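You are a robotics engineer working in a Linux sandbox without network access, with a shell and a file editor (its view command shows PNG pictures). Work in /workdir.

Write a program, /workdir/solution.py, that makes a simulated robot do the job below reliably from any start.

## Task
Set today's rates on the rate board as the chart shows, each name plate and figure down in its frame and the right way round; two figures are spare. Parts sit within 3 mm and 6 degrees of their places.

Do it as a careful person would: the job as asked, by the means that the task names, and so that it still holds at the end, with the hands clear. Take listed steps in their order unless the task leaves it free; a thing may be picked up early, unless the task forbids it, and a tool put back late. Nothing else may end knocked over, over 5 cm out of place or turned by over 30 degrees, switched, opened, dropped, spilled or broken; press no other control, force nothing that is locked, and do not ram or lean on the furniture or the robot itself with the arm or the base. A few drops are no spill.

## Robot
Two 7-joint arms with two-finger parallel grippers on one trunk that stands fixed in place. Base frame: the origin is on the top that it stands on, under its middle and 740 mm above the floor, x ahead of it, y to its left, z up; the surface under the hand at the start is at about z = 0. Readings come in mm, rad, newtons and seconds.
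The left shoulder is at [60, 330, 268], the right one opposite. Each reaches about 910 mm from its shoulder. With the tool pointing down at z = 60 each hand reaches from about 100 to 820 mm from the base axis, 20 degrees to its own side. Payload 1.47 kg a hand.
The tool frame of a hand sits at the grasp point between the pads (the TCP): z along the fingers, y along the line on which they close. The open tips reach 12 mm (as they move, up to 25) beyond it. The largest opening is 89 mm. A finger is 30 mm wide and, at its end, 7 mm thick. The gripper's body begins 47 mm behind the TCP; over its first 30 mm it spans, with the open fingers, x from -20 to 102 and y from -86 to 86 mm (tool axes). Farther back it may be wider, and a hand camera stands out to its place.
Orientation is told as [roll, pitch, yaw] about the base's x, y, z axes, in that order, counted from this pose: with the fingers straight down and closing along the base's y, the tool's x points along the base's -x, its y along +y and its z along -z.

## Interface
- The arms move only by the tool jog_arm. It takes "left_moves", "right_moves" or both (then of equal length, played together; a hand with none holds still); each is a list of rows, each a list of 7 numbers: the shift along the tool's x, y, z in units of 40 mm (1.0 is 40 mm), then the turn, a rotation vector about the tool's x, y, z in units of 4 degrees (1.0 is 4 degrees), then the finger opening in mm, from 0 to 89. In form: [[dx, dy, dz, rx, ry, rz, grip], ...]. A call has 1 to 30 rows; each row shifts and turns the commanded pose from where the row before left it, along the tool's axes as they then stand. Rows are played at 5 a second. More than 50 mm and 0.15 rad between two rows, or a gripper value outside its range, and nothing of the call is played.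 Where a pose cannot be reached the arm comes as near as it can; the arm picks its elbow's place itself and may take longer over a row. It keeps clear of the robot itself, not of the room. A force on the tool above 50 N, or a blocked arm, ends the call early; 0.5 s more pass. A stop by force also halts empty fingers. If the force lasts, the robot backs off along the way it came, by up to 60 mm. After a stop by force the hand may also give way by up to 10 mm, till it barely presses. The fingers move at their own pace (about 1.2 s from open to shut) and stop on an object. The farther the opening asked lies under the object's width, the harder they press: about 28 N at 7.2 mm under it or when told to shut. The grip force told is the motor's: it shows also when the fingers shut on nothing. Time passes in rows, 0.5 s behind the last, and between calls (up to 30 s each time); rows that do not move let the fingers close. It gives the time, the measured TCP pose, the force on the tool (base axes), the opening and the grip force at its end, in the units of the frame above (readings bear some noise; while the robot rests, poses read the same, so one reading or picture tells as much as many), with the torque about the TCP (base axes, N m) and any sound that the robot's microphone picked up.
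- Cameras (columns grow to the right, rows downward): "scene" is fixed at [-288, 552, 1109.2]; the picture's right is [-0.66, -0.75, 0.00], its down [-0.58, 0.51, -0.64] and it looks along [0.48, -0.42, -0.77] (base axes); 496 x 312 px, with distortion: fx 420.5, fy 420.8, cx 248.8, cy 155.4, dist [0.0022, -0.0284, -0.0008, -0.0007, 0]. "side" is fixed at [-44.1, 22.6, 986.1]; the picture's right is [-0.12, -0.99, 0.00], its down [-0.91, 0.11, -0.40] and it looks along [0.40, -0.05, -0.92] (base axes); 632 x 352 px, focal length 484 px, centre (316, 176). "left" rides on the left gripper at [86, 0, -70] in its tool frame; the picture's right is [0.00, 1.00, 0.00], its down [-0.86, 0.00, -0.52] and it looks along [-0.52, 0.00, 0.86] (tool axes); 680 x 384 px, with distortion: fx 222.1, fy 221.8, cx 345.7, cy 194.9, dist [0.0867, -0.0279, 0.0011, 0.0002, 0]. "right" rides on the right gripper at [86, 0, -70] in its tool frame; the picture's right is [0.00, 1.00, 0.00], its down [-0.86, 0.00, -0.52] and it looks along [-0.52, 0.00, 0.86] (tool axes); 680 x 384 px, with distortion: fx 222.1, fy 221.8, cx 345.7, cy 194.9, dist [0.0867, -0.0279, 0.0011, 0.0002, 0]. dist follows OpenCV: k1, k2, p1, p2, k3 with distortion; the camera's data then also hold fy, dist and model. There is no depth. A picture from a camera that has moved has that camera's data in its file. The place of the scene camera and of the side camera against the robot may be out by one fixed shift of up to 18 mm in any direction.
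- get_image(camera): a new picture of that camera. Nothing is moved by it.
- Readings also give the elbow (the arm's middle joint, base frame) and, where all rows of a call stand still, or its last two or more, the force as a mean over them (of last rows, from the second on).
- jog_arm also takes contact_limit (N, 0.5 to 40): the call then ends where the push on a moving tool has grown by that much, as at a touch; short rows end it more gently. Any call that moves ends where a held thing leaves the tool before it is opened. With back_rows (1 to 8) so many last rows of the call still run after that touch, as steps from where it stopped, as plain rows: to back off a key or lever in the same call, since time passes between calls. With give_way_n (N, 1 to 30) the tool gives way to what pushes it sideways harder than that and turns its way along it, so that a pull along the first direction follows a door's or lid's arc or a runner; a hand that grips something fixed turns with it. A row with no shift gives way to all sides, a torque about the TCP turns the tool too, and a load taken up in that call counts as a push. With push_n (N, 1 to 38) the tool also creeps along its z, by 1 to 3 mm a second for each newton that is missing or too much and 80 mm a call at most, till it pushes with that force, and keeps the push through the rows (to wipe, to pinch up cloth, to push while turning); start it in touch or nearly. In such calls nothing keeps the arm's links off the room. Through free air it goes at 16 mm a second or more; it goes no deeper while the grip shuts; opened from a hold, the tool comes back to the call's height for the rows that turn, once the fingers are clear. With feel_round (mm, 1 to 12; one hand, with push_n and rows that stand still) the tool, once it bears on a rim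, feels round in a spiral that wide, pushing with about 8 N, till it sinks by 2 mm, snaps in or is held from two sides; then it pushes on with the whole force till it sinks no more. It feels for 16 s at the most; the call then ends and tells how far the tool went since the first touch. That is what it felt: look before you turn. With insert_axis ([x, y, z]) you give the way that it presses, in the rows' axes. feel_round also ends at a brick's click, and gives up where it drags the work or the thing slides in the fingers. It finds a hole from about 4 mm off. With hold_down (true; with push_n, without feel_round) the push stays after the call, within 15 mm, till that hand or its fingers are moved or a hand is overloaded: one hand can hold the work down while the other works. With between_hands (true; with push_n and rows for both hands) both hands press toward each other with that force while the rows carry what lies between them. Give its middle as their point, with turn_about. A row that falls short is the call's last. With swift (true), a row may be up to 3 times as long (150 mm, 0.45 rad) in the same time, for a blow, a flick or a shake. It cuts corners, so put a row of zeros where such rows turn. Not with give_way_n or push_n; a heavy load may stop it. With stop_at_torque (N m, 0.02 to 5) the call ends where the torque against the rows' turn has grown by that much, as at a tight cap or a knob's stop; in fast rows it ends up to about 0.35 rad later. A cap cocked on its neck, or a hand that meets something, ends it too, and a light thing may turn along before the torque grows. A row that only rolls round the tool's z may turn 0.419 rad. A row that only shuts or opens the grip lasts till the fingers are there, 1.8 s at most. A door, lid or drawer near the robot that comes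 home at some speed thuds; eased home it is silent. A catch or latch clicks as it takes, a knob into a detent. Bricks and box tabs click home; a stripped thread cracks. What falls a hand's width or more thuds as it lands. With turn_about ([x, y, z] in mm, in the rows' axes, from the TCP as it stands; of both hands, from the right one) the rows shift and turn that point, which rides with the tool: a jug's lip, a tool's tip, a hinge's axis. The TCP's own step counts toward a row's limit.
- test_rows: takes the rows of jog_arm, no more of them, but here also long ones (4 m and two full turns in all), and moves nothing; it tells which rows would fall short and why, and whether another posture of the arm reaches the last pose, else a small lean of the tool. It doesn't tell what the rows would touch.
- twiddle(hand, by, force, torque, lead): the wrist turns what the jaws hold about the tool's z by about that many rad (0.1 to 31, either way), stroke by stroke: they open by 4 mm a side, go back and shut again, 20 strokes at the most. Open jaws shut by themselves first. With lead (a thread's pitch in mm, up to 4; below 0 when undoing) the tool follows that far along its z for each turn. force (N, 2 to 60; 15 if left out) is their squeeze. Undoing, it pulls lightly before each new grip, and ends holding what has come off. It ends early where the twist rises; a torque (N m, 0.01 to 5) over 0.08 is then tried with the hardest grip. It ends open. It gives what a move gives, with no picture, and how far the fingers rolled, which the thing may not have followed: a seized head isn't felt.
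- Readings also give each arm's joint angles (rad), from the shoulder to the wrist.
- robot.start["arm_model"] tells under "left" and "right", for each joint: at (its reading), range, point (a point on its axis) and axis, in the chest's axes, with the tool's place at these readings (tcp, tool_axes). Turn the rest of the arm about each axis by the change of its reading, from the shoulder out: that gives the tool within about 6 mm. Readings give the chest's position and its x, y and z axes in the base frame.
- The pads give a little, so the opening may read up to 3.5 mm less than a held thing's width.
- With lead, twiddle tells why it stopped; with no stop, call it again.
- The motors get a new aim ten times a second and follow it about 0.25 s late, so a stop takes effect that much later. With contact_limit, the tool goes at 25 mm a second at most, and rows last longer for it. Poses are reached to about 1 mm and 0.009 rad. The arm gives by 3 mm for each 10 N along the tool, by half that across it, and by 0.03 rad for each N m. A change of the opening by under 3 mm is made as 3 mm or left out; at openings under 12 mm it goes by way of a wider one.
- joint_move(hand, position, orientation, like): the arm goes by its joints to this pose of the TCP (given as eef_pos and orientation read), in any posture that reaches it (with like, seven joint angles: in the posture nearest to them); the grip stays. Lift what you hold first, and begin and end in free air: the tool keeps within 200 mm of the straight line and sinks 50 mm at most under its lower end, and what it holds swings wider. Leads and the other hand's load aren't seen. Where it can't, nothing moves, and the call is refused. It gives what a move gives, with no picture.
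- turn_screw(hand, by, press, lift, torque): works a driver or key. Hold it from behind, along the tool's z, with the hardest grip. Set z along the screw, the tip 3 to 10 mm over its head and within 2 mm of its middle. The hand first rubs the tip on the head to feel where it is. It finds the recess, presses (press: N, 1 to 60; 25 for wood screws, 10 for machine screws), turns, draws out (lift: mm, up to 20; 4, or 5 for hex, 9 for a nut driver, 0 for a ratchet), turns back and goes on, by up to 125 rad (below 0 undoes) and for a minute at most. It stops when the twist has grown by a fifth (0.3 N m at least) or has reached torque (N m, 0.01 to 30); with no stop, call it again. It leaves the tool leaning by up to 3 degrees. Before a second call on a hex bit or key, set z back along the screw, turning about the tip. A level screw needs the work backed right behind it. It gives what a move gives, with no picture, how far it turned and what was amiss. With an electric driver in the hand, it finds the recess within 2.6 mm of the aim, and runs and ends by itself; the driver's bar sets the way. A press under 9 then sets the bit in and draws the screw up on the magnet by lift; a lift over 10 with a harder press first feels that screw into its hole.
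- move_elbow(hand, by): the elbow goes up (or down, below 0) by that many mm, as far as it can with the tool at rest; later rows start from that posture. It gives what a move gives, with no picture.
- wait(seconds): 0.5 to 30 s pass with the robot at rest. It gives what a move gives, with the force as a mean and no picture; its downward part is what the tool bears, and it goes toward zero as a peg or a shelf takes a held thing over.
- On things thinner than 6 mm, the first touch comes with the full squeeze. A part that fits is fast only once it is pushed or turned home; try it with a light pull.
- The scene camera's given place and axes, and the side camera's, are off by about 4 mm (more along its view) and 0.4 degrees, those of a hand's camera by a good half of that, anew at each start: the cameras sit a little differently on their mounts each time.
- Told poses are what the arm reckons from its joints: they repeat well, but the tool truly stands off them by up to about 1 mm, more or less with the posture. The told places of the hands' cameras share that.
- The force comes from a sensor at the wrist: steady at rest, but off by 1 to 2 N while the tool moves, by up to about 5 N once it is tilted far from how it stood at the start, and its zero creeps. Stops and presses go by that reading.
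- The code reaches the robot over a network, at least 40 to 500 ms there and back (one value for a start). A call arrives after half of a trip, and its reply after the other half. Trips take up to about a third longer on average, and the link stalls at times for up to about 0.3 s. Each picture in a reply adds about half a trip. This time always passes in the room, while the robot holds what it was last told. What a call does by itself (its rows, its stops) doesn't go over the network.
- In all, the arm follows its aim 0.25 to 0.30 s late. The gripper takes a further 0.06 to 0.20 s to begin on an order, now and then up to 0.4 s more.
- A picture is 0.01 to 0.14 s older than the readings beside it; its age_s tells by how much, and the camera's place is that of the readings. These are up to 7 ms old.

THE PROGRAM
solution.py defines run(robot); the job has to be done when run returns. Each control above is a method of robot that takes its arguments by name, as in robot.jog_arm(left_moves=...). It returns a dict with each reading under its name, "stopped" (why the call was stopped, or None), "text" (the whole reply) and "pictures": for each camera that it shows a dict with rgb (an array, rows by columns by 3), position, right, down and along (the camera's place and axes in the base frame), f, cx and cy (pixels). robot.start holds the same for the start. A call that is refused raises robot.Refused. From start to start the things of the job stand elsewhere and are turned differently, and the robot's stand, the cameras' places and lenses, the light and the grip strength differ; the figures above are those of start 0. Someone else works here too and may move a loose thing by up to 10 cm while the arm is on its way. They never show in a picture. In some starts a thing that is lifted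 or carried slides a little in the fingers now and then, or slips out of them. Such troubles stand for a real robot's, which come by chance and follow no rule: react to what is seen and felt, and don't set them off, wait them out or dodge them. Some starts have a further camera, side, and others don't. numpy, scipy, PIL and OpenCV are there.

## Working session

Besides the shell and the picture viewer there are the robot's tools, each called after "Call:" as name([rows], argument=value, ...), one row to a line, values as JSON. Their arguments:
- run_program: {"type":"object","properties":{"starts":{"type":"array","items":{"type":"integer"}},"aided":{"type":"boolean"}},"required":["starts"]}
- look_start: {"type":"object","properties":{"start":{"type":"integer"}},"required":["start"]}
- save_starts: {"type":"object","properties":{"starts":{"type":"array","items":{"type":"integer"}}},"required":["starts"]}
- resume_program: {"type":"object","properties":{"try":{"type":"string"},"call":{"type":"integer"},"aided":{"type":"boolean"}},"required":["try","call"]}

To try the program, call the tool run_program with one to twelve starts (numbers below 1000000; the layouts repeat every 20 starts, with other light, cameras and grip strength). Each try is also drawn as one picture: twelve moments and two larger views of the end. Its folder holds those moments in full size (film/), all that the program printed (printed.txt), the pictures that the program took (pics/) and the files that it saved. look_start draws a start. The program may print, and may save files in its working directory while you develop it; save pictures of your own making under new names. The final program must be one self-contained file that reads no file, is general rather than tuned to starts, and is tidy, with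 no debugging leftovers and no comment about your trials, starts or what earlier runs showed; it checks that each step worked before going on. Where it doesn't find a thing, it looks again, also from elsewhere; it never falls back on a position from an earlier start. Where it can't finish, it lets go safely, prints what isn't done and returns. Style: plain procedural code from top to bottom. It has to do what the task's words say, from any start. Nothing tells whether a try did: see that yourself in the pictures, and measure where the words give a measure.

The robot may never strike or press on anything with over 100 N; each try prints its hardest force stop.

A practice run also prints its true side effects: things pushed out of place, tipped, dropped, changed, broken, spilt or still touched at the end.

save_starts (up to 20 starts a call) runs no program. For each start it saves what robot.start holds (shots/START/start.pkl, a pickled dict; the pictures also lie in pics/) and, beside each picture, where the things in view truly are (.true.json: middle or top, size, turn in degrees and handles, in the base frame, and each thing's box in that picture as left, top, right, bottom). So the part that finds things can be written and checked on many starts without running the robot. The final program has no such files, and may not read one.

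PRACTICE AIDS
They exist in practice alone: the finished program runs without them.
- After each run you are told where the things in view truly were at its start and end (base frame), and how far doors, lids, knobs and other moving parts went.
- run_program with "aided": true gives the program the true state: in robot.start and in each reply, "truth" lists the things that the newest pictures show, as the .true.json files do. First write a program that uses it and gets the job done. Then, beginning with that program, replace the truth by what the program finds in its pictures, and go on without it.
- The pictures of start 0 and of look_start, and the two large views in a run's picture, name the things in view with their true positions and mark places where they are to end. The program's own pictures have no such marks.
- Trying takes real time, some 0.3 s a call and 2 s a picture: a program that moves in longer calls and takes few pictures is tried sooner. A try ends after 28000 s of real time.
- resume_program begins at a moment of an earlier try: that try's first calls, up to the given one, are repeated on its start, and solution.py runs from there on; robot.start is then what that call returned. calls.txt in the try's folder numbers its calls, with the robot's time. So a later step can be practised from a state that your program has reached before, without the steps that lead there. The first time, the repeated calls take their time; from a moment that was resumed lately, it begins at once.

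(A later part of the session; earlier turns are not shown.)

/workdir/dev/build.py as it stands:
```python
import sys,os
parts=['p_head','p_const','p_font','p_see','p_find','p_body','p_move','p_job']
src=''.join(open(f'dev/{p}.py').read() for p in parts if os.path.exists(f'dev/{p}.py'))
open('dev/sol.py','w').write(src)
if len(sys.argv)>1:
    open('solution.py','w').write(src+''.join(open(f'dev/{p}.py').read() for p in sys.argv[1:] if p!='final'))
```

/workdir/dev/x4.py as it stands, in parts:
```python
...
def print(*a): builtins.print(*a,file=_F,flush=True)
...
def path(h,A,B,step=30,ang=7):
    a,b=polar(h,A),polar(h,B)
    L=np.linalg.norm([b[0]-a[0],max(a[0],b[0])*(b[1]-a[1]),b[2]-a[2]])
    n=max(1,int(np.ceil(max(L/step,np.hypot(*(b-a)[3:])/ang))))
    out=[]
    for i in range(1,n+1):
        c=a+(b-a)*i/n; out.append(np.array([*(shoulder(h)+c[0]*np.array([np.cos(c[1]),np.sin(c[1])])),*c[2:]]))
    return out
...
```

```bash
cd /workdir && cat dev/p_job.py
```

```text
# ---------------------------------------------------------------- looking round

def find_board(job, hand):
    """Looks for the board from high above; tells whether it was found."""
    for x, y, heading in ((280, 60, 180), (320, 20, 90), (300, -60, 170), (300, 170, 150),
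                          (400, 60, 180), (300, 60, 0)):
        board = board_in(look_from(job, hand, frame(x, y, 250, -hand.side * heading)))
        if board is not None:
            job.board = board
            return True
    return False


def follow_board(job, views):
    """Corrects the board's frame by its marks; tells whether the views showed them."""
    marks = np.concatenate([marks_in(view, job.board, 10) for view in views])
    if len(set(marks[:, 0, 1])) < 2:
        return False
    job.board = board_from(marks)
    return True


def sight_board(job, hand):
    """Measures the board from upright above its marks, also where it has been moved."""
    heading = pose_of(hand.frame)[3]
    for _ in range(2):
        x, y = apply(job.board, (MARK_COLUMN, np.mean(ROWS), 0))[:2]
        view = look_from(job, hand, frame(x, y, LOOK_HEIGHT, heading) @ frame(-50))
        if follow_board(job, [view]):
            break
        if not find_board(job, hand):
            return False
    return True


def calibrate(job, hand):
    """Measures how a hand's camera sits on its mount, by the board's marks seen from all round."""
    for attempt in range(3):
        sightings = []
        for x, y, heading in ((-50, -10, 180), (60, 0, 150), (-60, 30, 90), (70, 0, 0),
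                              (-30, -30, -60)):
            place = frame(hand.side * x, y, LOOK_HEIGHT - BOARD_TOP + 20 * attempt,
                          90 - hand.side * heading)
            view = look_from(job, hand, job.board @ place)
            sightings.append((view, marks_in(view, job.board, 20)))
        if sum(len(marks) > 1 for _, marks in sightings) > 3:
            mount, board, errors = fit_mount(sightings, job.board)
            if errors.std() < 1.5:
                hand.mount, job.board = hand.mount @ mount, board
                return True
        find_board(job, hand)
    return False


def read_chart(job, hand):
    """Reads the chart till two views agree on every cell, and notes what goes where."""
    readings = []
    for x, y, z, pitch in ((20, 40, 300, 25), (-10, 80, 320, 35), (0, 20, 280, 30),
                           (-70, 50, 310, 30), (70, 50, 310, 30), (0, 110, 330, 30),
                           (0, 0, 350, 30)):
        chart, names = chart_in(look_from(job, hand, job.board @ frame(x, y, z, -90, pitch)))
        if chart is None:
            continue
        job.chart = chart
        readings.append(names)
        for (x, y, kind), votes in zip(CELLS, zip(*readings)):
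            rival, name = sorted(kind, key=votes.count)[-2:]
            if votes.count(name) > votes.count(rival) + 1:
                job.cells.append(SimpleNamespace(name=name, place=frame(x, y, THICKNESS),
                                                 filled=False))
        if len(job.cells) == len(CELLS):
            return True
        job.cells.clear()
    return False


def obstacles(job, moving):
    """What stands about, each as the frame and size of its top face."""
    things = [(frame(), (3000, 3000)), (job.board, BOARD_SIZE), (job.chart, CHART_SIZE)]
    things += [(job.board @ cell.place, size_of(cell.name)) for cell in job.cells if cell.filled]
    return things + [top_of(part) for part in job.loose if part is not moving]


def named(job, name):
    return [part for part in job.loose if part.name == name]


def forget(job, part):
    job.loose = [other for other in job.loose if other is not part]


def remember(job, view):
    """Notes the loose parts that a view shows."""
    for part in parts_in(view):
        if not any(cell.filled and apart(job.board @ cell.place, part.frame) < 15
                   and cell.name == part.name for cell in job.cells):
            job.loose = [old for old in job.loose
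                         if apart(old.frame, part.frame) > (25 if old.name == part.name else 12)]
            job.loose.append(part)


def settle(part, views):
    """Fits a part's frame to the views that show it; a tilt too small to tell counts as none."""
    likeness, place = align(views, part.name, part.frame, (10, 10, 10, 20, 15, 15))
    pose = pose_of(place)
    pose[4:] *= np.abs(np.radians(pose[4:]) * size_of(part.name)) > 2
    if likeness > ALIKE - 0.05:
        part.frame = frame(*pose)
    return likeness > ALIKE - 0.05


def shows(view, part):
    """Whether a view shows the part face up about where it is thought to be; follows it there."""
    found = faces_up(part) and part_at(view, kind_of(part.name), part.frame, (11, 11))
    if not found or found.name != part.name:
        return False
    part.frame = found.frame
    return True


def examine(job, hand, part):
    """Measures a part from two sides, or from all round if it has tumbled, and gives the views.

    Gives None where the part is gone or lies face up elsewhere, and notes what lies about there.
    """
    radius, bearing = polar(hand, part.frame)[:2]
    present = polar(hand, hand.frame)[3] if apart(hand.frame, part.frame) < 60 else -hand.side * 55
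    views, showing = [], []
    forget(job, part)
    for turn in sorted(range(-150, 151, 60), key=lambda turn: abs(turn - present)):
        place = from_polar(hand, np.clip(radius, 240, 700), bearing, LOOK_HEIGHT, turn)
        if clearance(apply(place, BODY), obstacles(job, part)) > 10:
            views.append(look_from(job, hand, place))
            if shows(views[-1], part):
                showing.append(views[-1])
                if len(showing) > 1 and settle(part, showing[-2:]):
                    job.loose.append(part)
                    return showing[-2:]
    twins = len(named(job, part.name))
    for view in views[::2]:
        remember(job, view)
    if len(named(job, part.name)) > twins or len(views) < 3:
        return None
    block = block_in(views, part.name, part.frame, obstacles(job, part))
    if block is None:
        return None
    part.frame = printed_face(views, part.name, block)
    job.loose.append(part)
    return None if faces_up(part) else views


def hands_for(job, *places):
    """The hands, the one nearest to the places first."""
    return sorted(job.hands, key=lambda hand: sum(apart(hand.shoulder, each) for each in places))


def search(job, cell):
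    """Gives a loose part for a cell, or None; looks beside the board for it, then everywhere."""
    hand = job.hands[cell.name in FIGURES]
    for pair in (((280, 90), (280, -90)), ((150, 90), (290, 0))):
        if not named(job, cell.name):
            for y, heading in pair:
                place = frame(300, job.board[1, 3] + hand.side * y, 200, -hand.side * heading)
                remember(job, look_from(job, hand, place))
    for x, y in product((-180, 0, -360, 180, 360), (-90, 90)):
        if not named(job, cell.name):
            spot = job.board @ frame(hand.side * x, y, PART_LEVEL - BOARD_TOP)
            examine(job, hands_for(job, spot)[0], make_part(cell.name, spot))
    return min(named(job, cell.name), key=lambda part: apart(part.frame, job.board), default=None)


# ---------------------------------------------------------------- choosing a grasp

def fingertips(span, opening):
    """Points of the room that the fingertips take up as they shut, in the hand's frame."""
    across = np.linspace(span / 2 + 2, opening / 2 + 8, 4)
    heights = np.subtract((0, 9), finger_length(span))
    return np.array([*product(range(-16, 17, 4), np.r_[across, -across], heights)])


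def steel_about(part, views):
    """Points about a part at which the views show the grey of a tray."""
    points = grid(*[size_of(part.name)[0] + 120] * 2, 2) + np.r_[part.frame[:2, 3], TRAY_TOP - 2]
    votes = 0
    for view in views:
        uncovered = view.clear.copy()
        outline = cv2.convexHull(project(view, part.frame, 1.1 * corners_of(part.name)))
        cv2.fillConvexPoly(uncovered, np.int32(outline.round()), 0)
        colour, seen = flatten(view, view.rgb, frame(), points)
        grey = np.ptp(colour, axis=-1) < 0.25 * colour.max(-1)
        votes += np.where(grey, 1, -1) * seen * flatten(view, uncovered, frame(), points)[0]
    return points[votes > 0]


def steel_under(steel, points):
    """The area of tray, in cm2, that lies under the points or within 3 mm of that."""
    return 0.04 * np.sum(cdist(steel[:, :2], points[:, :2]).min(1, initial=np.inf) < 3)


def lowest(place, name):
    return apply(place, corners_of(name))[:, 2].min()


def carried(place, name):
    """Where a part is when it is lifted straight up from a frame, clear of the rest."""
    return frame(z=max(CARRY_HEIGHT - lowest(place, name), 25) + 20 * norm(place[2, :2])) @ place


def way_up(part, grasp):
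    """The hand's stations as it lifts a part: upward past any rim, then along the fingers."""
    place = frame(z=TRAY_TOP) @ part.frame @ grasp.hold
    rest = (carried(part.frame, part.name) - part.frame)[2, 3] - TRAY_TOP
    return [place, place @ frame(z=rest / place[2, 2])]


def bare_spots(job, part):
    """The nearest bits of level ground known that leave room to turn a part over."""
    top, things = top_of(part)[0], obstacles(job, part)
    spots = [spot for spot, name in job.vacated if name in PLATES or part.name in FIGURES]
    if top[2, 2] > 0.98 and lowest(part.frame, part.name) < TRAY_TOP / 2:
        spots.append(frame(*top[:2, 3], lowest(part.frame, part.name) + 1, pose_of(top)[3]))
    needed = grid(*np.add(size_of(part.name), 24), 6).reshape(-1, 3) + (0, 0, 5)
    spots = [spot for spot in spots if clearance(apply(spot, needed), things) > 0]
    return sorted(spots, key=lambda spot: apart(spot, top))[:5]


def tipped_places(part, grasp, spots, things):
    """Frames in which to let a tumbled part go: tipped, to fall onto its next side, or level."""
    places = []
    headings = range(0, 360, 180 if part.name in PLATES else 90)
    for spot, heading, angle in product(spots, headings, (75, 50, 0)):
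        tipping = frame(roll=angle) if part.name in PLATES else frame(pitch=-angle)
        place = spot @ frame(yaw=heading) @ tipping @ inv(grasp.top)
        place[:2, 3] += spot[:2, 3] - apply(place, corners_of(part.name)).mean(0)[:2]
        place[2, 3] += spot[2, 3] - lowest(place, part.name)
        raised = [frame(z=height) @ place for height in (0, 8, 16, 24, 32)]
        places += [each for each in raised
                   if clearance(apply(each @ grasp.hold, BODY), things) > 3][:1]
    return places


def grasps_for(part):
    """Ways to hold a part from above; hold is the hand's frame in the part's."""
    top, size = top_of(part)
    sides = range(0, 360, 180 if part.name in PLATES else 90)
    shifts = (0, 20, -20, 40, -40) if part.name in PLATES else (0, 8, -8)
    variants = product(shifts, (14, 6)) if faces_up(part) else [(0, 14)]
    grasps = []
    for (shift, slack), side, pitch in product(variants, sides, (0, 15, 25)):
        span, own = size[0 if side % 180 else 1], inv(part.frame) @ top @ frame(yaw=side)
        tips = own @ frame(shift - pitch / 5, 0, pitch / 8 - GRIP_DEPTH, 0, pitch)
        grasps.append(SimpleNamespace(kind=np.array([side, shift, pitch, slack]), top=own,
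                                      hold=tips @ frame(z=finger_length(span)), span=span,
                                      opening=span + slack, held=None, seen=None))
    return grasps


def tightness(hand, place, tips, things):
    """A cost for how little room the hand and the arm have at a frame; infinite for none."""
    room = clearance(apply(place, tips), things)
    if room < -1 or abs(polar(hand, place)[3]) > 168 or clearance(apply(place, BODY), things) < 3:
        return np.inf
    folding = max(0, FOLDED - apart(hand.shoulder, place @ frame(z=WRIST)))
    return 3 * max(0, 2 - room) + 0.3 * folding + 20 * abs(place[2, 1])


def choose_grasp(job, hand, part, cell, steel):
    """The best grasp within reach and where it is to bring the part, or (None, None)."""
    things, spots, options = obstacles(job, part), bare_spots(job, part), []
    mark = job.board @ frame(MARK_COLUMN, cell.place[1, 3])
    for grasp in grasps_for(part):
        place, tips = part.frame @ grasp.hold, fingertips(grasp.span, grasp.opening)
        taking = tightness(hand, place, tips, things) + abs(grasp.kind) @ (0, 0.15, 0.3, -0.2)
        taking += 4 * sum(np.sum(grasp.kind == kind) for kind in part.failed)
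        if taking == np.inf:
            continue
        if lowest(part.frame, part.name) < 2:
            tips = apply(place, tips)
            taking += 15 * np.sqrt(steel_under(steel, tips[tips[:, 2] < TRAY_TOP + 2]))
        for target in ([job.board @ cell.place] if faces_up(part)
                       else tipped_places(part, grasp, spots, things)):
            place, tips = target @ grasp.hold, fingertips(grasp.span, grasp.span + RELEASE)
            to_mark = (inv(place) @ mark)[:2, 3]
            setting = (tightness(hand, place, tips, things) - to_mark[0] / norm(to_mark)
                       + 0.5 * lowest(target, part.name) + 0.03 * apart(target, part.frame)
                       - 100 * min(target[2, 2], 0.8))
            options.append((taking + setting, grasp, target))
    for cost, grasp, target in sorted(options, key=lambda option: option[0])[:60]:
        low, high = way_up(part, grasp)
        stations = [hand.frame, high, part.frame @ grasp.hold, low, high,
                    carried(target, part.name) @ grasp.hold, target @ grasp.hold]
        if cost < np.inf and in_reach(hand, stations):
            return grasp, target
    return None, None


# ---------------------------------------------------------------- moving a part

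def holding(hand, grasp):
    return abs(hand.gap - grasp.span) < 5


def back_off(hand):
    if hand.frame[2, 3] < LOOK_HEIGHT - 40:
        move(hand, hand.frame @ frame(z=30))
    rise(hand)
    set_grip(hand, WIDE_OPEN)


def let_go(hand, grasp):
    set_grip(hand, max(grasp.span + RELEASE, hand.gap))
    back_off(hand)


def way_out(job, part, steel):
    """The level shift that brings a hemmed-in part into the most room, or None."""
    top, size = top_of(part)
    things = [(place @ frame(z=40), size) for place, size in obstacles(job, part)
              if place[2, 3] > lowest(part.frame, part.name) + 5]
    body, margin = (apply(top, grid(*np.add(size, more), 4).reshape(-1, 3)) for more in (2, 26))
    options = []
    for heading, length in product(range(0, 360, 20), (16, 32)):
        shift = apply(frame(yaw=heading), (length, 0, 0))
        rooms = clearance(body + np.linspace(0, shift, 5)[:, None], things)
        if rooms.min() > min(rooms[0], 2) - 0.5:
            tray = steel_under(steel, margin + shift)
            reach = min(apart(hand.shoulder, frame(*shift) @ top) for hand in job.hands)
            gain = min(rooms[-1], 18) + 0.15 * min(reach, 200) - 0.05 * length
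            options.append((gain + tray * (-2 if lowest(part.frame, part.name) < 2 else 1), shift))
    return max(options, key=lambda option: option[0], default=(0, None))[1]


def slide_clear(job, hand, part, steel):
    """Slides a part into more room with the shut fingertips on its top; tells whether it did."""
    shift, top = way_out(job, part, steel), top_of(part)[0]
    if shift is None:
        return False
    radius, bearing, z = polar(hand, top)[:3]
    pitch = 25 if radius < FOLDED + 30 else 0
    for turn in (0, -60, 60, -120, 120):
        place = (from_polar(hand, radius, bearing, z, turn, pitch)
                 @ frame(-pitch / 2, 0, finger_length(0)))
        above, end = frame(z=25) @ place, frame(*shift) @ place
        body = np.r_[apply(place, BODY), apply(end, BODY)]
        if clearance(body, obstacles(job, part)) > 3 \
                and in_reach(hand, [hand.frame, above, place, end]):
            set_grip(hand, 0)
            move(hand, above)
            touched = move(hand, frame(z=-6) @ place, 3, contact_limit=TOUCH - 1)
            if touched:
                move(hand, frame(*shift) @ hand.frame, 5, push_n=TOUCH)
                part.frame, part.failed = frame(*shift) @ part.frame, []
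            return bool(touched)
    return False


def seen_in_hand(view, name, held):
    """The frame of a held part in the hand's, as a view shows it, or None."""
    guess = match(view, [name], view.hand @ held, (10, 10))[0][2]
    likeness, place = align([view], name, guess, (4, 4, 4, 1, 4, 4))
    return inv(view.hand) @ place if likeness > ALIKE - 0.1 else None


def take(hand, part, grasp, views):
    """Shuts the fingers on a part and notes how it sits in them; tells whether it is held."""
    hand.grip = grasp.opening
    move(hand, way_up(part, grasp)[1])
    move(hand, part.frame @ grasp.hold @ frame(z=28), 8, contact_limit=TOUCH + 2)
    if faces_up(part):
        view = look(hand)
        if not (shows(view, part) and settle(part, [*views, view])) and not part.doubted:
            part.doubted = True
            return False
    part.doubted = False
    move(hand, part.frame @ grasp.hold @ frame(z=GRIP_DEPTH + 9), 8, contact_limit=TOUCH + 2)
    if move(hand, part.frame @ grasp.hold, 3, contact_limit=TOUCH):
        move(hand, hand.frame @ frame(z=2))
    grasp.held = inv(grasp.hold)
    grasp.held[[0, 2], 3] = (inv(hand.frame) @ part.frame)[[0, 2], 3]
    if norm((grasp.hold @ grasp.held)[:3, 3]) < 5:
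        set_grip(hand, grasp.span - SQUEEZE)
        if holding(hand, grasp):
            seen = seen_in_hand(look(hand), part.name, grasp.held)
            grasp.seen = grasp.held if seen is None else seen
            return True
        set_grip(hand, grasp.opening)
    part.failed.append(grasp.kind)
    return False


def follow_slide(view, name, grasp):
    """Corrects how a part sits in the hand where it has moved in the picture since it was taken."""
    seen = seen_in_hand(view, name, grasp.seen)
    if seen is not None:
        ends = np.outer((-1, 0, 1), (size_of(name)[0] / 2 - 10, 0, 0))
        before, now = (project(view, view.hand @ held, ends) for held in (grasp.seen, seen))
        if norm(now - before, axis=1).max() > 1.2:
            grasp.held, grasp.seen = seen @ inv(grasp.seen) @ grasp.held, seen


def carry(hand, part, grasp, place):
    """Brings the held part over a place; tells whether it is still held."""
    if holding(hand, grasp):
        move(hand, carried(place, part.name) @ inv(grasp.held), 20)
    return holding(hand, grasp)


def lower(hand, grasp, place):
    """Lowers the held part onto a place till it touches; tells how far above it that was."""
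    goal = place @ inv(grasp.held)
    if not move(hand, frame(z=RIM_HEIGHT + 5) @ goal, 5, contact_limit=TOUCH):
        if apart(hand.frame, goal) > 0.3:
            move(hand, frame(z=RIM_HEIGHT + 4) @ goal)
        if holding(hand, grasp):
            beyond = frame(z=goal[2, 3] - 4 - hand.frame[2, 3]) @ hand.frame
            move(hand, beyond, 2, contact_limit=TOUCH)
    height = hand.frame[2, 3] - goal[2, 3]
    move(hand, frame(z=1) @ hand.frame)
    return height


def hover(job, hand, part, grasp, cell):
    """Brings the held part over its cell and measures both; tells whether that went well."""
    for sighted in (False, True):
        if not carry(hand, part, grasp, job.board @ cell.place):
            break
        view = look(hand)
        follow_slide(view, part.name, grasp)
        if follow_board(job, [view]) or sighted:
            return True
        if not sight_board(job, hand):
            break
    return False


def set_in(job, hand, part, grasp, cell):
    """Lowers the held part into its cell; tells whether it got at least as far as the rim."""
    for nudge in (0, -1.5, 1.5):
        if not hover(job, hand, part, grasp, cell):
            return False
        height = lower(hand, grasp, frame(*nudge * hand.frame[:2, 0]) @ job.board @ cell.place)
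        if height < RIM_HEIGHT - 2.5:
            break
    return height < RIM_HEIGHT + 4


def bring(job, hand, part, grasp, cell, target):
    """Takes the held part to its cell, or else back; one that has tumbled, to the target."""
    ground = lowest(part.frame, part.name)
    if part.frame[2, 2] > 0.995 and ground < TRAY_TOP / 2:
        job.vacated.append((frame(*part.frame[:2, 3], ground, pose_of(part.frame)[3]), part.name))
    move(hand, way_up(part, grasp), 15)
    if not faces_up(part):
        if carry(hand, part, grasp, target):
            lower(hand, grasp, target)
    elif not set_in(job, hand, part, grasp, cell):
        move(hand, frame(z=25) @ hand.frame)
        if carry(hand, part, grasp, part.frame):
            lower(hand, grasp, part.frame)
    x, y, z, yaw = pose_of(hand.frame @ grasp.held)[:4]
    part.frame = frame(x, y, min(z, BOARD_TOP + THICKNESS), yaw)
    let_go(hand, grasp)


# ---------------------------------------------------------------- the job

def sits_in(job, cell, part):
    x, y, z, yaw, pitch, roll = pose_of(inv(job.board @ cell.place) @ part.frame)
    return np.hypot(x, y) < 2.6 and abs(z) < 1.7 and max(abs(yaw), abs(pitch), abs(roll)) < 5


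def check(job, hand, cell, part):
    """Looks closely at a part and notes whether it is down in the cell; gives the views or None."""
    cell.filled = False
    views = examine(job, hand, part)
    if views and apart(part.frame, job.board @ cell.place) < 15 \
            and (follow_board(job, views) or sight_board(job, hand)) and sits_in(job, cell, part):
        cell.filled = True
        forget(job, part)
    return views


def measure_neighbours(job, part, views):
    for other in job.loose:
        if other is not part and apart(other.frame, part.frame) < sum(size_of(other.name)) + 20:
            showing = [view for view in views if shows(view, other)]
            if len(showing) > 1:
                settle(other, showing)


def fill(job, cell):
    """One attempt at a cell; tells whether it is worth another at once, should it have failed."""
    part = search(job, cell)
    inside = apply(job.board @ cell.place, grid(*size_of(cell.name), 4).reshape(-1, 3) - (0, 0, 8))
    if part is None or clearance(inside, obstacles(job, part)) < 0:
        return False
    for hand in hands_for(job, part.frame, job.board @ cell.place):
        views = check(job, hand, cell, part)
        if views is None or cell.filled:
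            return True
        measure_neighbours(job, part, views)
        steel = steel_about(part, views)
        set_grip(hand, HALF_OPEN)  # the hand reaches nearer to the robot than wide open
        grasp, target = choose_grasp(job, hand, part, cell, steel)
        slid = (grasp is None or len(part.failed) > 1) and slide_clear(job, hand, part, steel)
        if grasp and not slid and take(hand, part, grasp, views):
            bring(job, hand, part, grasp, cell, target)
            check(job, hand, cell, part)
            return True
        back_off(hand)
        if grasp or slid:
            return True
    return False


def inspect(job):
    """Looks the whole board over; tells whether every part is still in its place."""
    hand = job.hands[1]
    if not sight_board(job, hand):
        return False
    view = look_from(job, hand, job.board @ frame(0, -30, 210, -90))
    follow_board(job, [view])
    doubtful = []
    for cell in job.cells:
        place = job.board @ cell.place
        likeness, seen = align([view], cell.name, place, (5, 5, 0.001, 5, 0.001, 0.001))
        if cell.filled and (likeness < ALIKE or apart(seen, place) > 2.6):
            doubtful.append(cell)
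    for cell in doubtful:
        part = make_part(cell.name, job.board @ cell.place)
        check(job, hands_for(job, part.frame)[0], cell, part)
    return all(cell.filled for cell in job.cells)


def set_rates(job):
    """Does the job; gives what is left undone, or None."""
    if not find_board(job, job.hands[0]):
        return "nothing is set: the rate board was not found"
    if not read_chart(job, job.hands[0]):
        return "nothing is set: the chart could not be read"
    if not all(calibrate(job, hand) for hand in job.hands):
        return "nothing is set: the hand cameras could not be measured against the board"
    for _ in range(4):
        for cell in sorted(job.cells, key=lambda cell: cell.name in FIGURES):
            for _ in range(10):
                if cell.filled or not fill(job, cell):
                    break
        if inspect(job):
            return None
        job.loose = [part for part in job.loose if not faces_up(part)]
    missing = [cell.name for cell in job.cells if not cell.filled]
    return "not set: " + ", ".join(missing) if missing else "the last look found no board"


def run(robot):
    job = SimpleNamespace(hands=[make_hand(robot, "left", 1), make_hand(robot, "right", -1)],
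                          board=None, chart=None, cells=[], loose=[], vacated=[])
    undone = set_rates(job)
    park_others(job, None)
    print("Not done; " + undone if undone else "The rates are set as the chart shows.")
```

```bash
cd /workdir && python3 dev/build.py p_log && python3 - <<'E'
import ast,builtins,sys
src=open('dev/sol.py').read()
sys.path.insert(0,'dev')
import sol
import symtable
def walk(t):
    for s in t.get_symbols():
        if s.is_global() and s.is_referenced() and not hasattr(sol,s.get_name()) and not hasattr(builtins,s.get_name()): print('undefined',t.get_name(),s.get_name())
        if t.get_type()=='function' and s.is_local() and not s.is_referenced() and s.get_name()!='_' and not any(s.get_name() in c.get_identifiers() for c in t.get_children()): print('unused',t.get_name(),s.get_name())
    for c in t.get_children(): walk(c)
walk(symtable.symtable(src,'sol','exec'))
import re
for n in dir(sol):
    if not n.startswith('__') and len(re.findall(r'\b'+n+r'\b',src))<2: print('unused global',n)
print([i for i,l in enumerate(src.split('\n')) if len(l)>100])
E
cat dev/x7.py | head -60; ls runs | tail -20
```

```text
undefined top y
undefined top x
unused genexpr .0
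unused genexpr .0
unused genexpr .0
unused recognise view
unused recognise spread
unused recognise least
unused genexpr .0
unused part_at place
unused part_at margin
unused part_at turns
unused part_at ranges
unused parts_in view
unused outline_scores one
unused outline_scores other
unused printed_face name
unused printed_face block
unused genexpr .0
unused genexpr .0
unused obstacles moving
unused named name
unused forget part
unused genexpr .0
unused genexpr .0
unused bare_spots things
unused bare_spots needed
unused tipped_places things
unused genexpr .0
unused genexpr .0
unused genexpr .0
unused genexpr .0
unused genexpr .0
unused genexpr .0
unused global run
[113, 114, 115, 116, 117, 118, 119, 120, 121, 122, 123, 124, 127, 128, 129, 130, 131, 132, 133, 134, 135, 136, 137, 138, 139, 140, 143, 144, 145, 146, 147, 148, 149, 150, 151, 152, 153, 154, 155, 156, 157, 158, 159, 160, 161, 162]

import pickle
def run(robot):
    R=make_hand(robot,'right',-1); L=make_hand(robot,'left',1)
    job=SimpleNamespace(hands=[L,R]); V=[]
    rng=np.random.default_rng(int(abs(robot.start['right_eef_pos'][1])*10))
    def shot(hand,place,keep=None):
        park_others(job,hand); swing(hand,place)
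        r=robot.get_image(camera=hand.name); p=r['pictures'][hand.name]
        if keep is not None: V.append(dict(lens={k:x for k,x in p.items() if k!='rgb'},png=cv2.imencode('.png',p['rgb'][:,:,::-1])[1],mount=np.eye(4),hand=hand.frame,gap=hand.gap,side=hand.name,truth=r['truth'],about=keep))
        return r['truth']
    def F(t): return frame(*np.add(t['centre'],(0,0,9)),t['yaw'])
    def get(T,n): return [t for t in T if t['name']==n][0]
    B=get(shot(L,frame(300,60,250,180)),'rate board'); board=frame(*B['centre'][:2],16,B['yaw']); by=B['centre'][1]
    def drag(hand,t,pitch,d,view):
        r,b=polar(hand,F(t))[:2]
        tip=from_polar(hand,r,b,F(t)[2,3],0,pitch,0)@frame(-13*(pitch>0),0,25)
        hand.grip=0; move(hand,frame(z=25)@tip); 
        s=move(hand,frame(z=-6)@tip,3,contact_limit=3); z=hand.frame[2,3]-tip[2,3]
        move(hand,frame(*d)@hand.frame,5,push_n=4); back_off(hand)
        T=shot(hand,view); u=min([x for x in T if x['name']==t['name']],key=lambda x:norm(np.subtract(x['centre'],t['centre'])))
        print('drag',t['name'][:12],pitch,d,'z%.1f'%z,t['centre'],t['yaw'],'->',u['centre'],u['yaw'],u['tilt'],[x['centre'] for x in T if 'tray' in x['name']][:1])
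    view=frame(300,by+280,200,-90); T=shot(L,view); drag(L,get(T,'aloo sev plate'),0,(15,0),view)
    view=frame(300,by-200,260,90); T=shot(R,view)
    t=min([t for t in T if 'tile' in t['name']],key=lambda t:t['centre'][0]); drag(R,t,25,(-5,40),view)
    out=[]
    for k in range(30):
        T=shot(R,view); tiles=[t for t in T if 'tile' in t['name']]
        ok=[t for t in tiles if t['tilt']<3 and apart(F(t),R.shoulder)>215 and abs(t['yaw']+90)<50 and t['centre'][0]<430 and t['centre'][1]<by and all(u is t or norm(np.subtract(u['centre'],t['centre']))>50 for u in tiles)]
        if not ok: break
        far=[t for t in ok if t['centre'][2]!=13]
        t=(far or ok)[rng.integers(len(far or ok))]; g=make_grasp('1',180,0,0,14); R.grip=48
        move(R,carried(F(t),'1')@g.hold); move(R,F(t)@g.hold,8,contact_limit=5); set_grip(R,25)
        move(R,carried(F(t),'1')@g.hold,15)
        goal=board@frame(rng.choice([56,110]),rng.choice(ROWS),18) if t['centre'][1]<by-170 else frame(B['centre'][0]+rng.uniform(-40,87),by-340,22,-90)
        fr=way(R,[R.frame,carried(goal,'1')@g.hold],25,7); rows=rows_along(R,fr,25)
        i=rng.integers(0,max(1,len(fr)-3))
        for row in rows['right_moves'][i:]: row[6]=40
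        note(R,robot.jog_arm(**rows)); R.grip=40; back_off(R)
        T2=shot(R,view); new=[u for u in T2 if u['name']==t['name'] and not any(norm(np.subtract(u['centre'],o['centre']))<4 for o in tiles if o is not t)]
        if not new: out.append('?'); continue
        u=new[0]; out.append('%d/%d'%(u['centre'][2],u['tilt']))
        if u['tilt']>20:
            r,b=polar(R,F(u))[:2]
            for turn in range(-150,151,60): shot(R,from_polar(R,max(r,240),b,130,turn)@frame(20),u)
    print(' '.join(out)); pickle.dump(V,open('views.pkl','wb'))
006_start4
006_start7
007_start0
007_start10
007_start2
008_start0
009_start0
010_start0
010_start11
010_start12
010_start15
010_start4
010_start5
010_start7
010_start8
011_start12
012_start0
012_start1
012_start12
012_start13
```

Call:
run_program(starts=[12,7,4,10,2,19], aided=true)

```text
start 12: the program ran to its end; ended at 655 s after 461 calls; force stops 0; side effects: none; picture: runs/013_start12/film.png
truly, at the start (base frame, mm): rate board middle [333.0, 30.0, 11.0], turned -90.0 degrees; roasted gram plate middle [299.0, 324.0, 13.0], turned -90.0 degrees; ratlami sev plate middle [241.0, 334.0, 13.0], turned -94.0 degrees; aloo sev plate middle [415.0, 320.0, 13.0], turned -91.0 degrees; gathiya plate middle [357.0, 327.0, 13.0], turned -93.0 degrees; figure one tile middle [362.0, -265.0, 13.0], turned -88.0 degrees; figure six tile middle [171.0, -298.0, 9.0], turned -125.0 degrees; figure two tile middle [420.0, -203.0, 13.0], turned -85.0 degrees; figure seven tile middle [246.0, -203.0, 13.0], turned -95.0 degrees; figure two tile middle [304.0, -327.0, 13.0], turned -94.0 degrees; figure four tile middle [420.0, -265.0, 13.0], turned -83.0 degrees; figure three tile middle [304.0,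 -203.0, 13.0], turned -99.0 degrees; figure five tile middle [362.0, -327.0, 13.0], turned -84.0 degrees; rate chart middle [628.0, 30.0, 132.0], turned -90.0 degrees; figure eight tile middle [304.0, -265.0, 13.0], turned -85.0 degrees; figure tray middle [333.0, -265.0, 7.0], turned -90.0 degrees
truly, at the end (base frame, mm): rate board middle [333.0, 30.0, 11.0], turned -90.0 degrees; roasted gram plate middle [405.0, 98.0, 25.0], turned -90.0 degrees; ratlami sev plate middle [347.0, 98.0, 25.0], turned -90.0 degrees; aloo sev plate middle [289.0, 97.0, 25.0], turned -90.0 degrees; gathiya plate middle [230.0, 98.0, 25.0], turned -90.0 degrees; figure one tile middle [404.0, -26.0, 25.0], turned -90.0 degrees; figure six tile middle [406.0, -79.0, 25.0], turned -90.0 degrees; figure two tile middle [347.0, -26.0, 25.0], turned -90.0 degrees; figure seven tile middle [347.0, -79.0, 25.0], turned -91.0 degrees; figure two tile middle [289.0, -25.0, 25.0], turned -90.0 degrees; figure four tile middle [289.0, -80.0, 25.0], turned -90.0 degrees; figure three tile middle [231.0, -26.0, 25.0], turned -90.0 degrees; figure five tile middle [231.0, -79.0, 25.0], turned -90.0 degrees; name plate tray middle [328.0, 326.0, 7.0], turned -92.0 degrees; figure eight tile middle [304.0, -265.0, 13.0], turned -85.0 degrees; figure tray middle [333.0, -265.0, 7.0], turned -90.0 degrees
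The rates are set as the chart shows.

start 7: the program ran to its end; ended at 530 s after 388 calls; force stops 0; side effects: none; picture: runs/013_start7/film.png
truly, at the start (base frame, mm): rate board middle [333.0, 80.0, 11.0], turned -90.0 degrees; roasted gram plate middle [301.0, 379.0, 13.0], turned -85.0 degrees; ratlami sev plate middle [242.0, 383.0, 13.0], turned -89.0 degrees; aloo sev plate middle [417.0, 387.0, 13.0], turned -86.0 degrees; gathiya plate middle [358.0, 387.0, 13.0], turned -88.0 degrees; figure one tile middle [363.0, -237.0, 13.0], turned -91.0 degrees; figure six tile middle [280.0, -293.0, 13.0], turned 160.0 degrees; figure two tile middle [425.0, -178.0, 13.0], turned -88.0 degrees; figure seven tile middle [251.0, -169.0, 13.0], turned -98.0 degrees; figure two tile middle [170.0, -285.0, 9.0], turned -139.0 degrees; figure four tile middle [421.0, -240.0, 13.0], turned -86.0 degrees; figure three tile middle [309.0, -172.0, 13.0], turned -102.0 degrees; figure five tile middle [360.0, -299.0, 13.0], turned -87.0 degrees; figure tray middle [334.0, -235.0, 7.0], turned -93.0 degrees; figure eight tile middle [305.0, -234.0, 13.0], turned -88.0 degrees; figure zero tile middle [248.0, -231.0, 13.0], turned -94.0 degrees
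truly, at the end (base frame, mm): rate board middle [333.0, 80.0, 11.0], turned -90.0 degrees; roasted gram plate middle [406.0, 148.0, 25.0], turned -90.0 degrees; ratlami sev plate middle [347.0, 148.0, 25.0], turned -90.0 degrees; aloo sev plate middle [289.0, 149.0, 25.0], turned -90.0 degrees; gathiya plate middle [231.0, 148.0, 25.0], turned -90.0 degrees; figure one tile middle [406.0, 25.0, 25.0], turned -90.0 degrees; figure six tile middle [406.0, -30.0, 25.0], turned -90.0 degrees; figure two tile middle [346.0, 24.0, 25.0], turned -90.0 degrees; figure seven tile middle [348.0, -29.0, 25.0], turned -90.0 degrees; figure two tile middle [289.0, 24.0, 25.0], turned -90.0 degrees; figure four tile middle [290.0, -29.0, 25.0], turned -90.0 degrees; figure three tile middle [230.0, 24.0, 25.0], turned -90.0 degrees; figure five tile middle [231.0, -30.0, 25.0], turned -90.0 degrees; name plate tray middle [330.0, 384.0, 7.0], turned -87.0 degrees; figure eight tile middle [305.0, -234.0, 13.0], turned -88.0 degrees; figure tray middle [334.0, -235.0, 7.0], turned -93.0 degrees
The rates are set as the chart shows.

start 4: the program ran to its end; ended at 499 s after 391 calls; force stops 0; side effects: none; picture: runs/013_start4/film.png
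truly, at the start (base frame, mm): rate board middle [283.0, 130.0, 11.0], turned -90.0 degrees; roasted gram plate middle [254.0, 402.0, 13.0], turned -88.0 degrees; ratlami sev plate middle [196.0, 409.0, 13.0], turned -92.0 degrees; aloo sev plate middle [370.0, 403.0, 13.0], turned -89.0 degrees; gathiya plate middle [312.0, 407.0, 13.0], turned -91.0 degrees; figure one tile middle [312.0, -165.0, 13.0], turned -88.0 degrees; figure six tile middle [123.0, -193.0, 9.0], turned -160.0 degrees; figure two tile middle [370.0, -103.0, 13.0], turned -85.0 degrees; figure seven tile middle [196.0, -103.0, 13.0], turned -95.0 degrees; figure two tile middle [119.0, -132.0, 9.0], turned 108.0 degrees; figure four tile middle [370.0, -165.0, 13.0], turned -83.0 degrees; figure three tile middle [254.0, -103.0, 13.0], turned -99.0 degrees; figure five tile middle [312.0, -227.0, 13.0], turned -84.0 degrees; rate chart middle [578.0, 130.0, 132.0], turned -90.0 degrees; figure eight tile middle [254.0, -165.0, 13.0], turned -85.0 degrees; figure tray middle [283.0, -165.0, 7.0], turned -90.0 degrees
truly, at the end (base frame, mm): rate board middle [283.0, 130.0, 11.0], turned -90.0 degrees; roasted gram plate middle [355.0, 198.0, 25.0], turned -90.0 degrees; ratlami sev plate middle [297.0, 198.0, 25.0], turned -90.0 degrees; aloo sev plate middle [239.0, 198.0, 25.0], turned -90.0 degrees; gathiya plate middle [181.0, 199.0, 25.0], turned -90.0 degrees; figure one tile middle [355.0, 74.0, 25.0], turned -90.0 degrees; figure six tile middle [355.0, 20.0, 25.0], turned -90.0 degrees; figure two tile middle [297.0, 75.0, 25.0], turned -90.0 degrees; figure seven tile middle [297.0, 21.0, 25.0], turned -90.0 degrees; figure two tile middle [238.0, 74.0, 25.0], turned -90.0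 degrees; figure four tile middle [240.0, 20.0, 25.0], turned -90.0 degrees; figure three tile middle [182.0, 74.0, 25.0], turned -90.0 degrees; figure five tile middle [181.0, 20.0, 25.0], turned -90.0 degrees; name plate tray middle [283.0, 405.0, 7.0], turned -90.0 degrees; figure eight tile middle [254.0, -165.0, 13.0], turned -85.0 degrees; figure tray middle [283.0, -165.0, 7.0], turned -90.0 degrees
The rates are set as the chart shows.

start 10: the program ran to its end; ended at 546 s after 447 calls; force stops 0; side effects: none; picture: runs/013_start10/film.png
truly, at the start (base frame, mm): rate board middle [333.0, 80.0, 11.0], turned -90.0 degrees; roasted gram plate middle [301.0, 353.0, 13.0], turned -87.0 degrees; ratlami sev plate middle [243.0, 359.0, 13.0], turned -91.0 degrees; aloo sev plate middle [417.0, 356.0, 13.0], turned -88.0 degrees; gathiya plate middle [359.0, 359.0, 13.0], turned -90.0 degrees; figure one tile middle [362.0, -215.0, 13.0], turned -88.0 degrees; figure six tile middle [175.0, -216.0, 9.0], turned -147.0 degrees; figure two tile middle [420.0, -153.0, 13.0], turned -85.0 degrees; figure seven tile middle [225.0, -294.0, 13.0], turned 74.0 degrees; figure two tile middle [304.0, -277.0, 13.0], turned -94.0 degrees; figure four tile middle [420.0, -215.0, 13.0], turned -83.0 degrees; figure three tile middle [304.0, -153.0, 13.0], turned -99.0 degrees; figure five tile middle [362.0, -277.0, 13.0], turned -84.0 degrees; figure eight tile middle [304.0, -215.0, 13.0], turned -85.0 degrees; figure tray middle [333.0, -215.0, 7.0], turned -90.0 degrees; figure zero tile middle [246.0, -215.0, 13.0], turned -91.0 degrees
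truly, at the end (base frame, mm): rate board middle [333.0, 80.0, 11.0], turned -90.0 degrees; roasted gram plate middle [405.0, 148.0, 25.0], turned -90.0 degrees; ratlami sev plate middle [347.0, 149.0, 25.0], turned -90.0 degrees; aloo sev plate middle [289.0, 148.0, 25.0], turned -90.0 degrees; gathiya plate middle [230.0, 148.0, 25.0], turned -90.0 degrees; figure one tile middle [406.0, 25.0, 25.0], turned -90.0 degrees; figure six tile middle [405.0, -30.0, 25.0], turned -90.0 degrees; figure two tile middle [347.0, 25.0, 25.0], turned -90.0 degrees; figure seven tile middle [347.0, -30.0, 25.0], turned -90.0 degrees; figure two tile middle [290.0, 24.0, 25.0], turned -90.0 degrees; figure four tile middle [289.0, -30.0, 25.0], turned -90.0 degrees; figure three tile middle [231.0, 23.0, 25.0], turned -90.0 degrees; figure five tile middle [231.0, -29.0, 25.0], turned -90.0 degrees; name plate tray middle [330.0, 357.0, 7.0], turned -89.0 degrees; figure eight tile middle [304.0, -215.0, 13.0], turned -85.0 degrees; figure tray middle [333.0, -215.0, 7.0], turned -90.0 degrees
The rates are set as the chart shows.

start 2: the program ran to its end; ended at 565 s after 425 calls; force stops 0; side effects: none; picture: runs/013_start2/film.png
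truly, at the start (base frame, mm): rate board middle [283.0, 30.0, 11.0], turned -90.0 degrees; roasted gram plate middle [247.0, 334.0, 13.0], turned -86.0 degrees; ratlami sev plate middle [189.0, 340.0, 13.0], turned -90.0 degrees; aloo sev plate middle [363.0, 339.0, 13.0], turned -87.0 degrees; gathiya plate middle [305.0, 341.0, 13.0], turned -89.0 degrees; figure one tile middle [312.0, -265.0, 13.0], turned -88.0 degrees; figure six tile middle [189.0, -350.0, 13.0], turned -82.0 degrees; figure two tile middle [370.0, -203.0, 13.0], turned -85.0 degrees; figure seven tile middle [196.0, -203.0, 13.0], turned -95.0 degrees; figure two tile middle [254.0, -327.0, 13.0], turned -94.0 degrees; figure four tile middle [370.0, -265.0, 13.0], turned -83.0 degrees; figure three tile middle [254.0, -203.0, 13.0], turned -99.0 degrees; figure five tile middle [312.0, -327.0, 13.0], turned -84.0 degrees; rate chart middle [578.0, 30.0, 132.0], turned -90.0 degrees; figure tray middle [283.0, -265.0, 7.0], turned -90.0 degrees; figure eight tile middle [254.0, -265.0, 13.0], turned -85.0 degrees
truly, at the end (base frame, mm): rate board middle [283.0, 30.0, 11.0], turned -90.0 degrees; roasted gram plate middle [354.0, 99.0, 25.0], turned -90.0 degrees; ratlami sev plate middle [298.0, 99.0, 25.0], turned -90.0 degrees; aloo sev plate middle [238.0, 98.0, 25.0], turned -90.0 degrees; gathiya plate middle [181.0, 98.0, 25.0], turned -90.0 degrees; figure one tile middle [354.0, -25.0, 25.0], turned -90.0 degrees; figure six tile middle [356.0, -80.0, 25.0], turned -90.0 degrees; figure two tile middle [297.0, -26.0, 25.0], turned -90.0 degrees; figure seven tile middle [297.0, -80.0, 25.0], turned -90.0 degrees; figure two tile middle [238.0, -25.0, 25.0], turned -90.0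 degrees; figure four tile middle [239.0, -80.0, 25.0], turned -90.0 degrees; figure three tile middle [181.0, -25.0, 25.0], turned -90.0 degrees; figure five tile middle [181.0, -81.0, 25.0], turned -90.0 degrees; name plate tray middle [276.0, 338.0, 7.0], turned -88.0 degrees; figure eight tile middle [254.0, -265.0, 13.0], turned -85.0 degrees; figure tray middle [283.0, -265.0, 7.0], turned -90.0 degrees
The rates are set as the chart shows.

start 19: the program ran to its end; ended at 586 s after 454 calls; force stops 0; side effects: none; picture: runs/013_start19/film.png
truly, at the start (base frame, mm): rate board middle [283.0, 30.0, 11.0], turned -90.0 degrees; roasted gram plate middle [254.0, 302.0, 13.0], turned -88.0 degrees; ratlami sev plate middle [196.0, 309.0, 13.0], turned -92.0 degrees; aloo sev plate middle [370.0, 303.0, 13.0], turned -89.0 degrees; gathiya plate middle [312.0, 307.0, 13.0], turned -91.0 degrees; figure one tile middle [312.0, -265.0, 13.0], turned -88.0 degrees; figure six tile middle [196.0, -327.0, 13.0], turned -83.0 degrees; figure two tile middle [370.0, -203.0, 13.0], turned -85.0 degrees; figure seven tile middle [121.0, -190.0, 9.0], turned -178.0 degrees; figure two tile middle [254.0, -327.0, 13.0], turned -94.0 degrees; figure four tile middle [370.0, -265.0, 13.0], turned -83.0 degrees; figure three tile middle [254.0, -203.0, 13.0], turned -99.0 degrees; figure five tile middle [312.0, -327.0, 13.0], turned -84.0 degrees; rate chart middle [578.0, 30.0, 132.0], turned -90.0 degrees; figure tray middle [283.0, -265.0, 7.0], turned -90.0 degrees; figure eight tile middle [254.0, -265.0, 13.0], turned -85.0 degrees
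truly, at the end (base frame, mm): rate board middle [283.0, 30.0, 11.0], turned -90.0 degrees; roasted gram plate middle [355.0, 99.0, 25.0], turned -90.0 degrees; ratlami sev plate middle [296.0, 99.0, 25.0], turned -90.0 degrees; aloo sev plate middle [239.0, 98.0, 25.0], turned -90.0 degrees; gathiya plate middle [181.0, 98.0, 25.0], turned -90.0 degrees; figure one tile middle [355.0, -25.0, 25.0], turned -90.0 degrees; figure six tile middle [356.0, -80.0, 25.0], turned -90.0 degrees; figure two tile middle [297.0, -26.0, 25.0], turned -90.0 degrees; figure seven tile middle [296.0, -80.0, 25.0], turned -90.0 degrees; figure two tile middle [239.0, -26.0, 25.0], turned -90.0 degrees; figure four tile middle [239.0, -80.0, 25.0], turned -90.0 degrees; figure three tile middle [181.0, -26.0, 25.0], turned -90.0 degrees; figure five tile middle [181.0, -79.0, 25.0], turned -90.0 degrees; name plate tray middle [283.0, 305.0, 7.0], turned -90.0 degrees; figure eight tile middle [254.0, -265.0, 13.0], turned -85.0 degrees; figure tray middle [283.0, -265.0, 7.0], turned -90.0 degrees
The rates are set as the chart shows.
```

```bash
cd /workdir && for s in 12 7 4 10 2 19; do echo "== $s"; grep -v '  short' runs/013_start$s/out.txt | grep -E 'STOP|SOUND|REF|UNREA|False|None|block_in|slide_clear|Trace|END' | cut -c1-210; done
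```

```text
== 12
 305.5 #199 take False v54 171.7 -297.5 18.6 -124.7 0.0 0.0 gap 36.0 held -5.5 -0.0 -30.2 -90.0 0.0 25.0 seen None  TRUE 171 -298 18 -125.0 t0
 331.7 #225 take False v57 171.5 -297.6 18.2 -124.8 0.0 0.0 gap 47.9 held 2.1 -0.0 -25.4 180.0 25.0 0.0 seen None  TRUE 171 -298 18 -125.0 t0
 360.2 #255 slide_clear True 156.0 -269.5 18.7 -123.9 0.0 0.0
 654.9 #461 END real 699 cpu 31 views 113
== 7
 529.9 #388 END real 547 cpu 31 views 106
== 4
 499.1 #391 END real 584 cpu 30 views 110
== 10
 207.1 #161   STOP jog_arm stopped in row 1 (left hand): the held thing left the tool; the commanded pose is now the measured one
 546.2 #447 END real 633 cpu 31 views 122
== 2
 108.6 #72 take False v25 188.3 339.4 21.4 -90.7 0.0 0.0 gap 47.7 held None seen None doubted TRUE 258 349 22 -88.0 t0
 133.2 #87 examine left Ratlami Sev None last v31 188.3 339.4 21.4 -90.7 0.0 0.0 TRUE 258 349 22 -88.0 t0
 565.2 #425 END real 642 cpu 37 views 118
== 19
  98.8 #72 take False v25 195.9 309.8 22.5 -91.9 0.0 0.0 gap 47.5 held None seen None doubted TRUE 246 293 22 -88.0 t0
 121.8 #87 examine left Ratlami Sev None last v31 195.9 309.8 22.5 -91.9 0.0 0.0 TRUE 246 293 22 -88.0 t0
 214.4 #156   STOP jog_arm stopped in row 4 (left hand): the held thing left the tool; the commanded pose is now the measured one
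 239.1 #178   STOP jog_arm stopped in row 4 (left hand): the held thing left the tool; the commanded pose is now the measured one
 586.1 #454 END real 618 cpu 41 views 128
```

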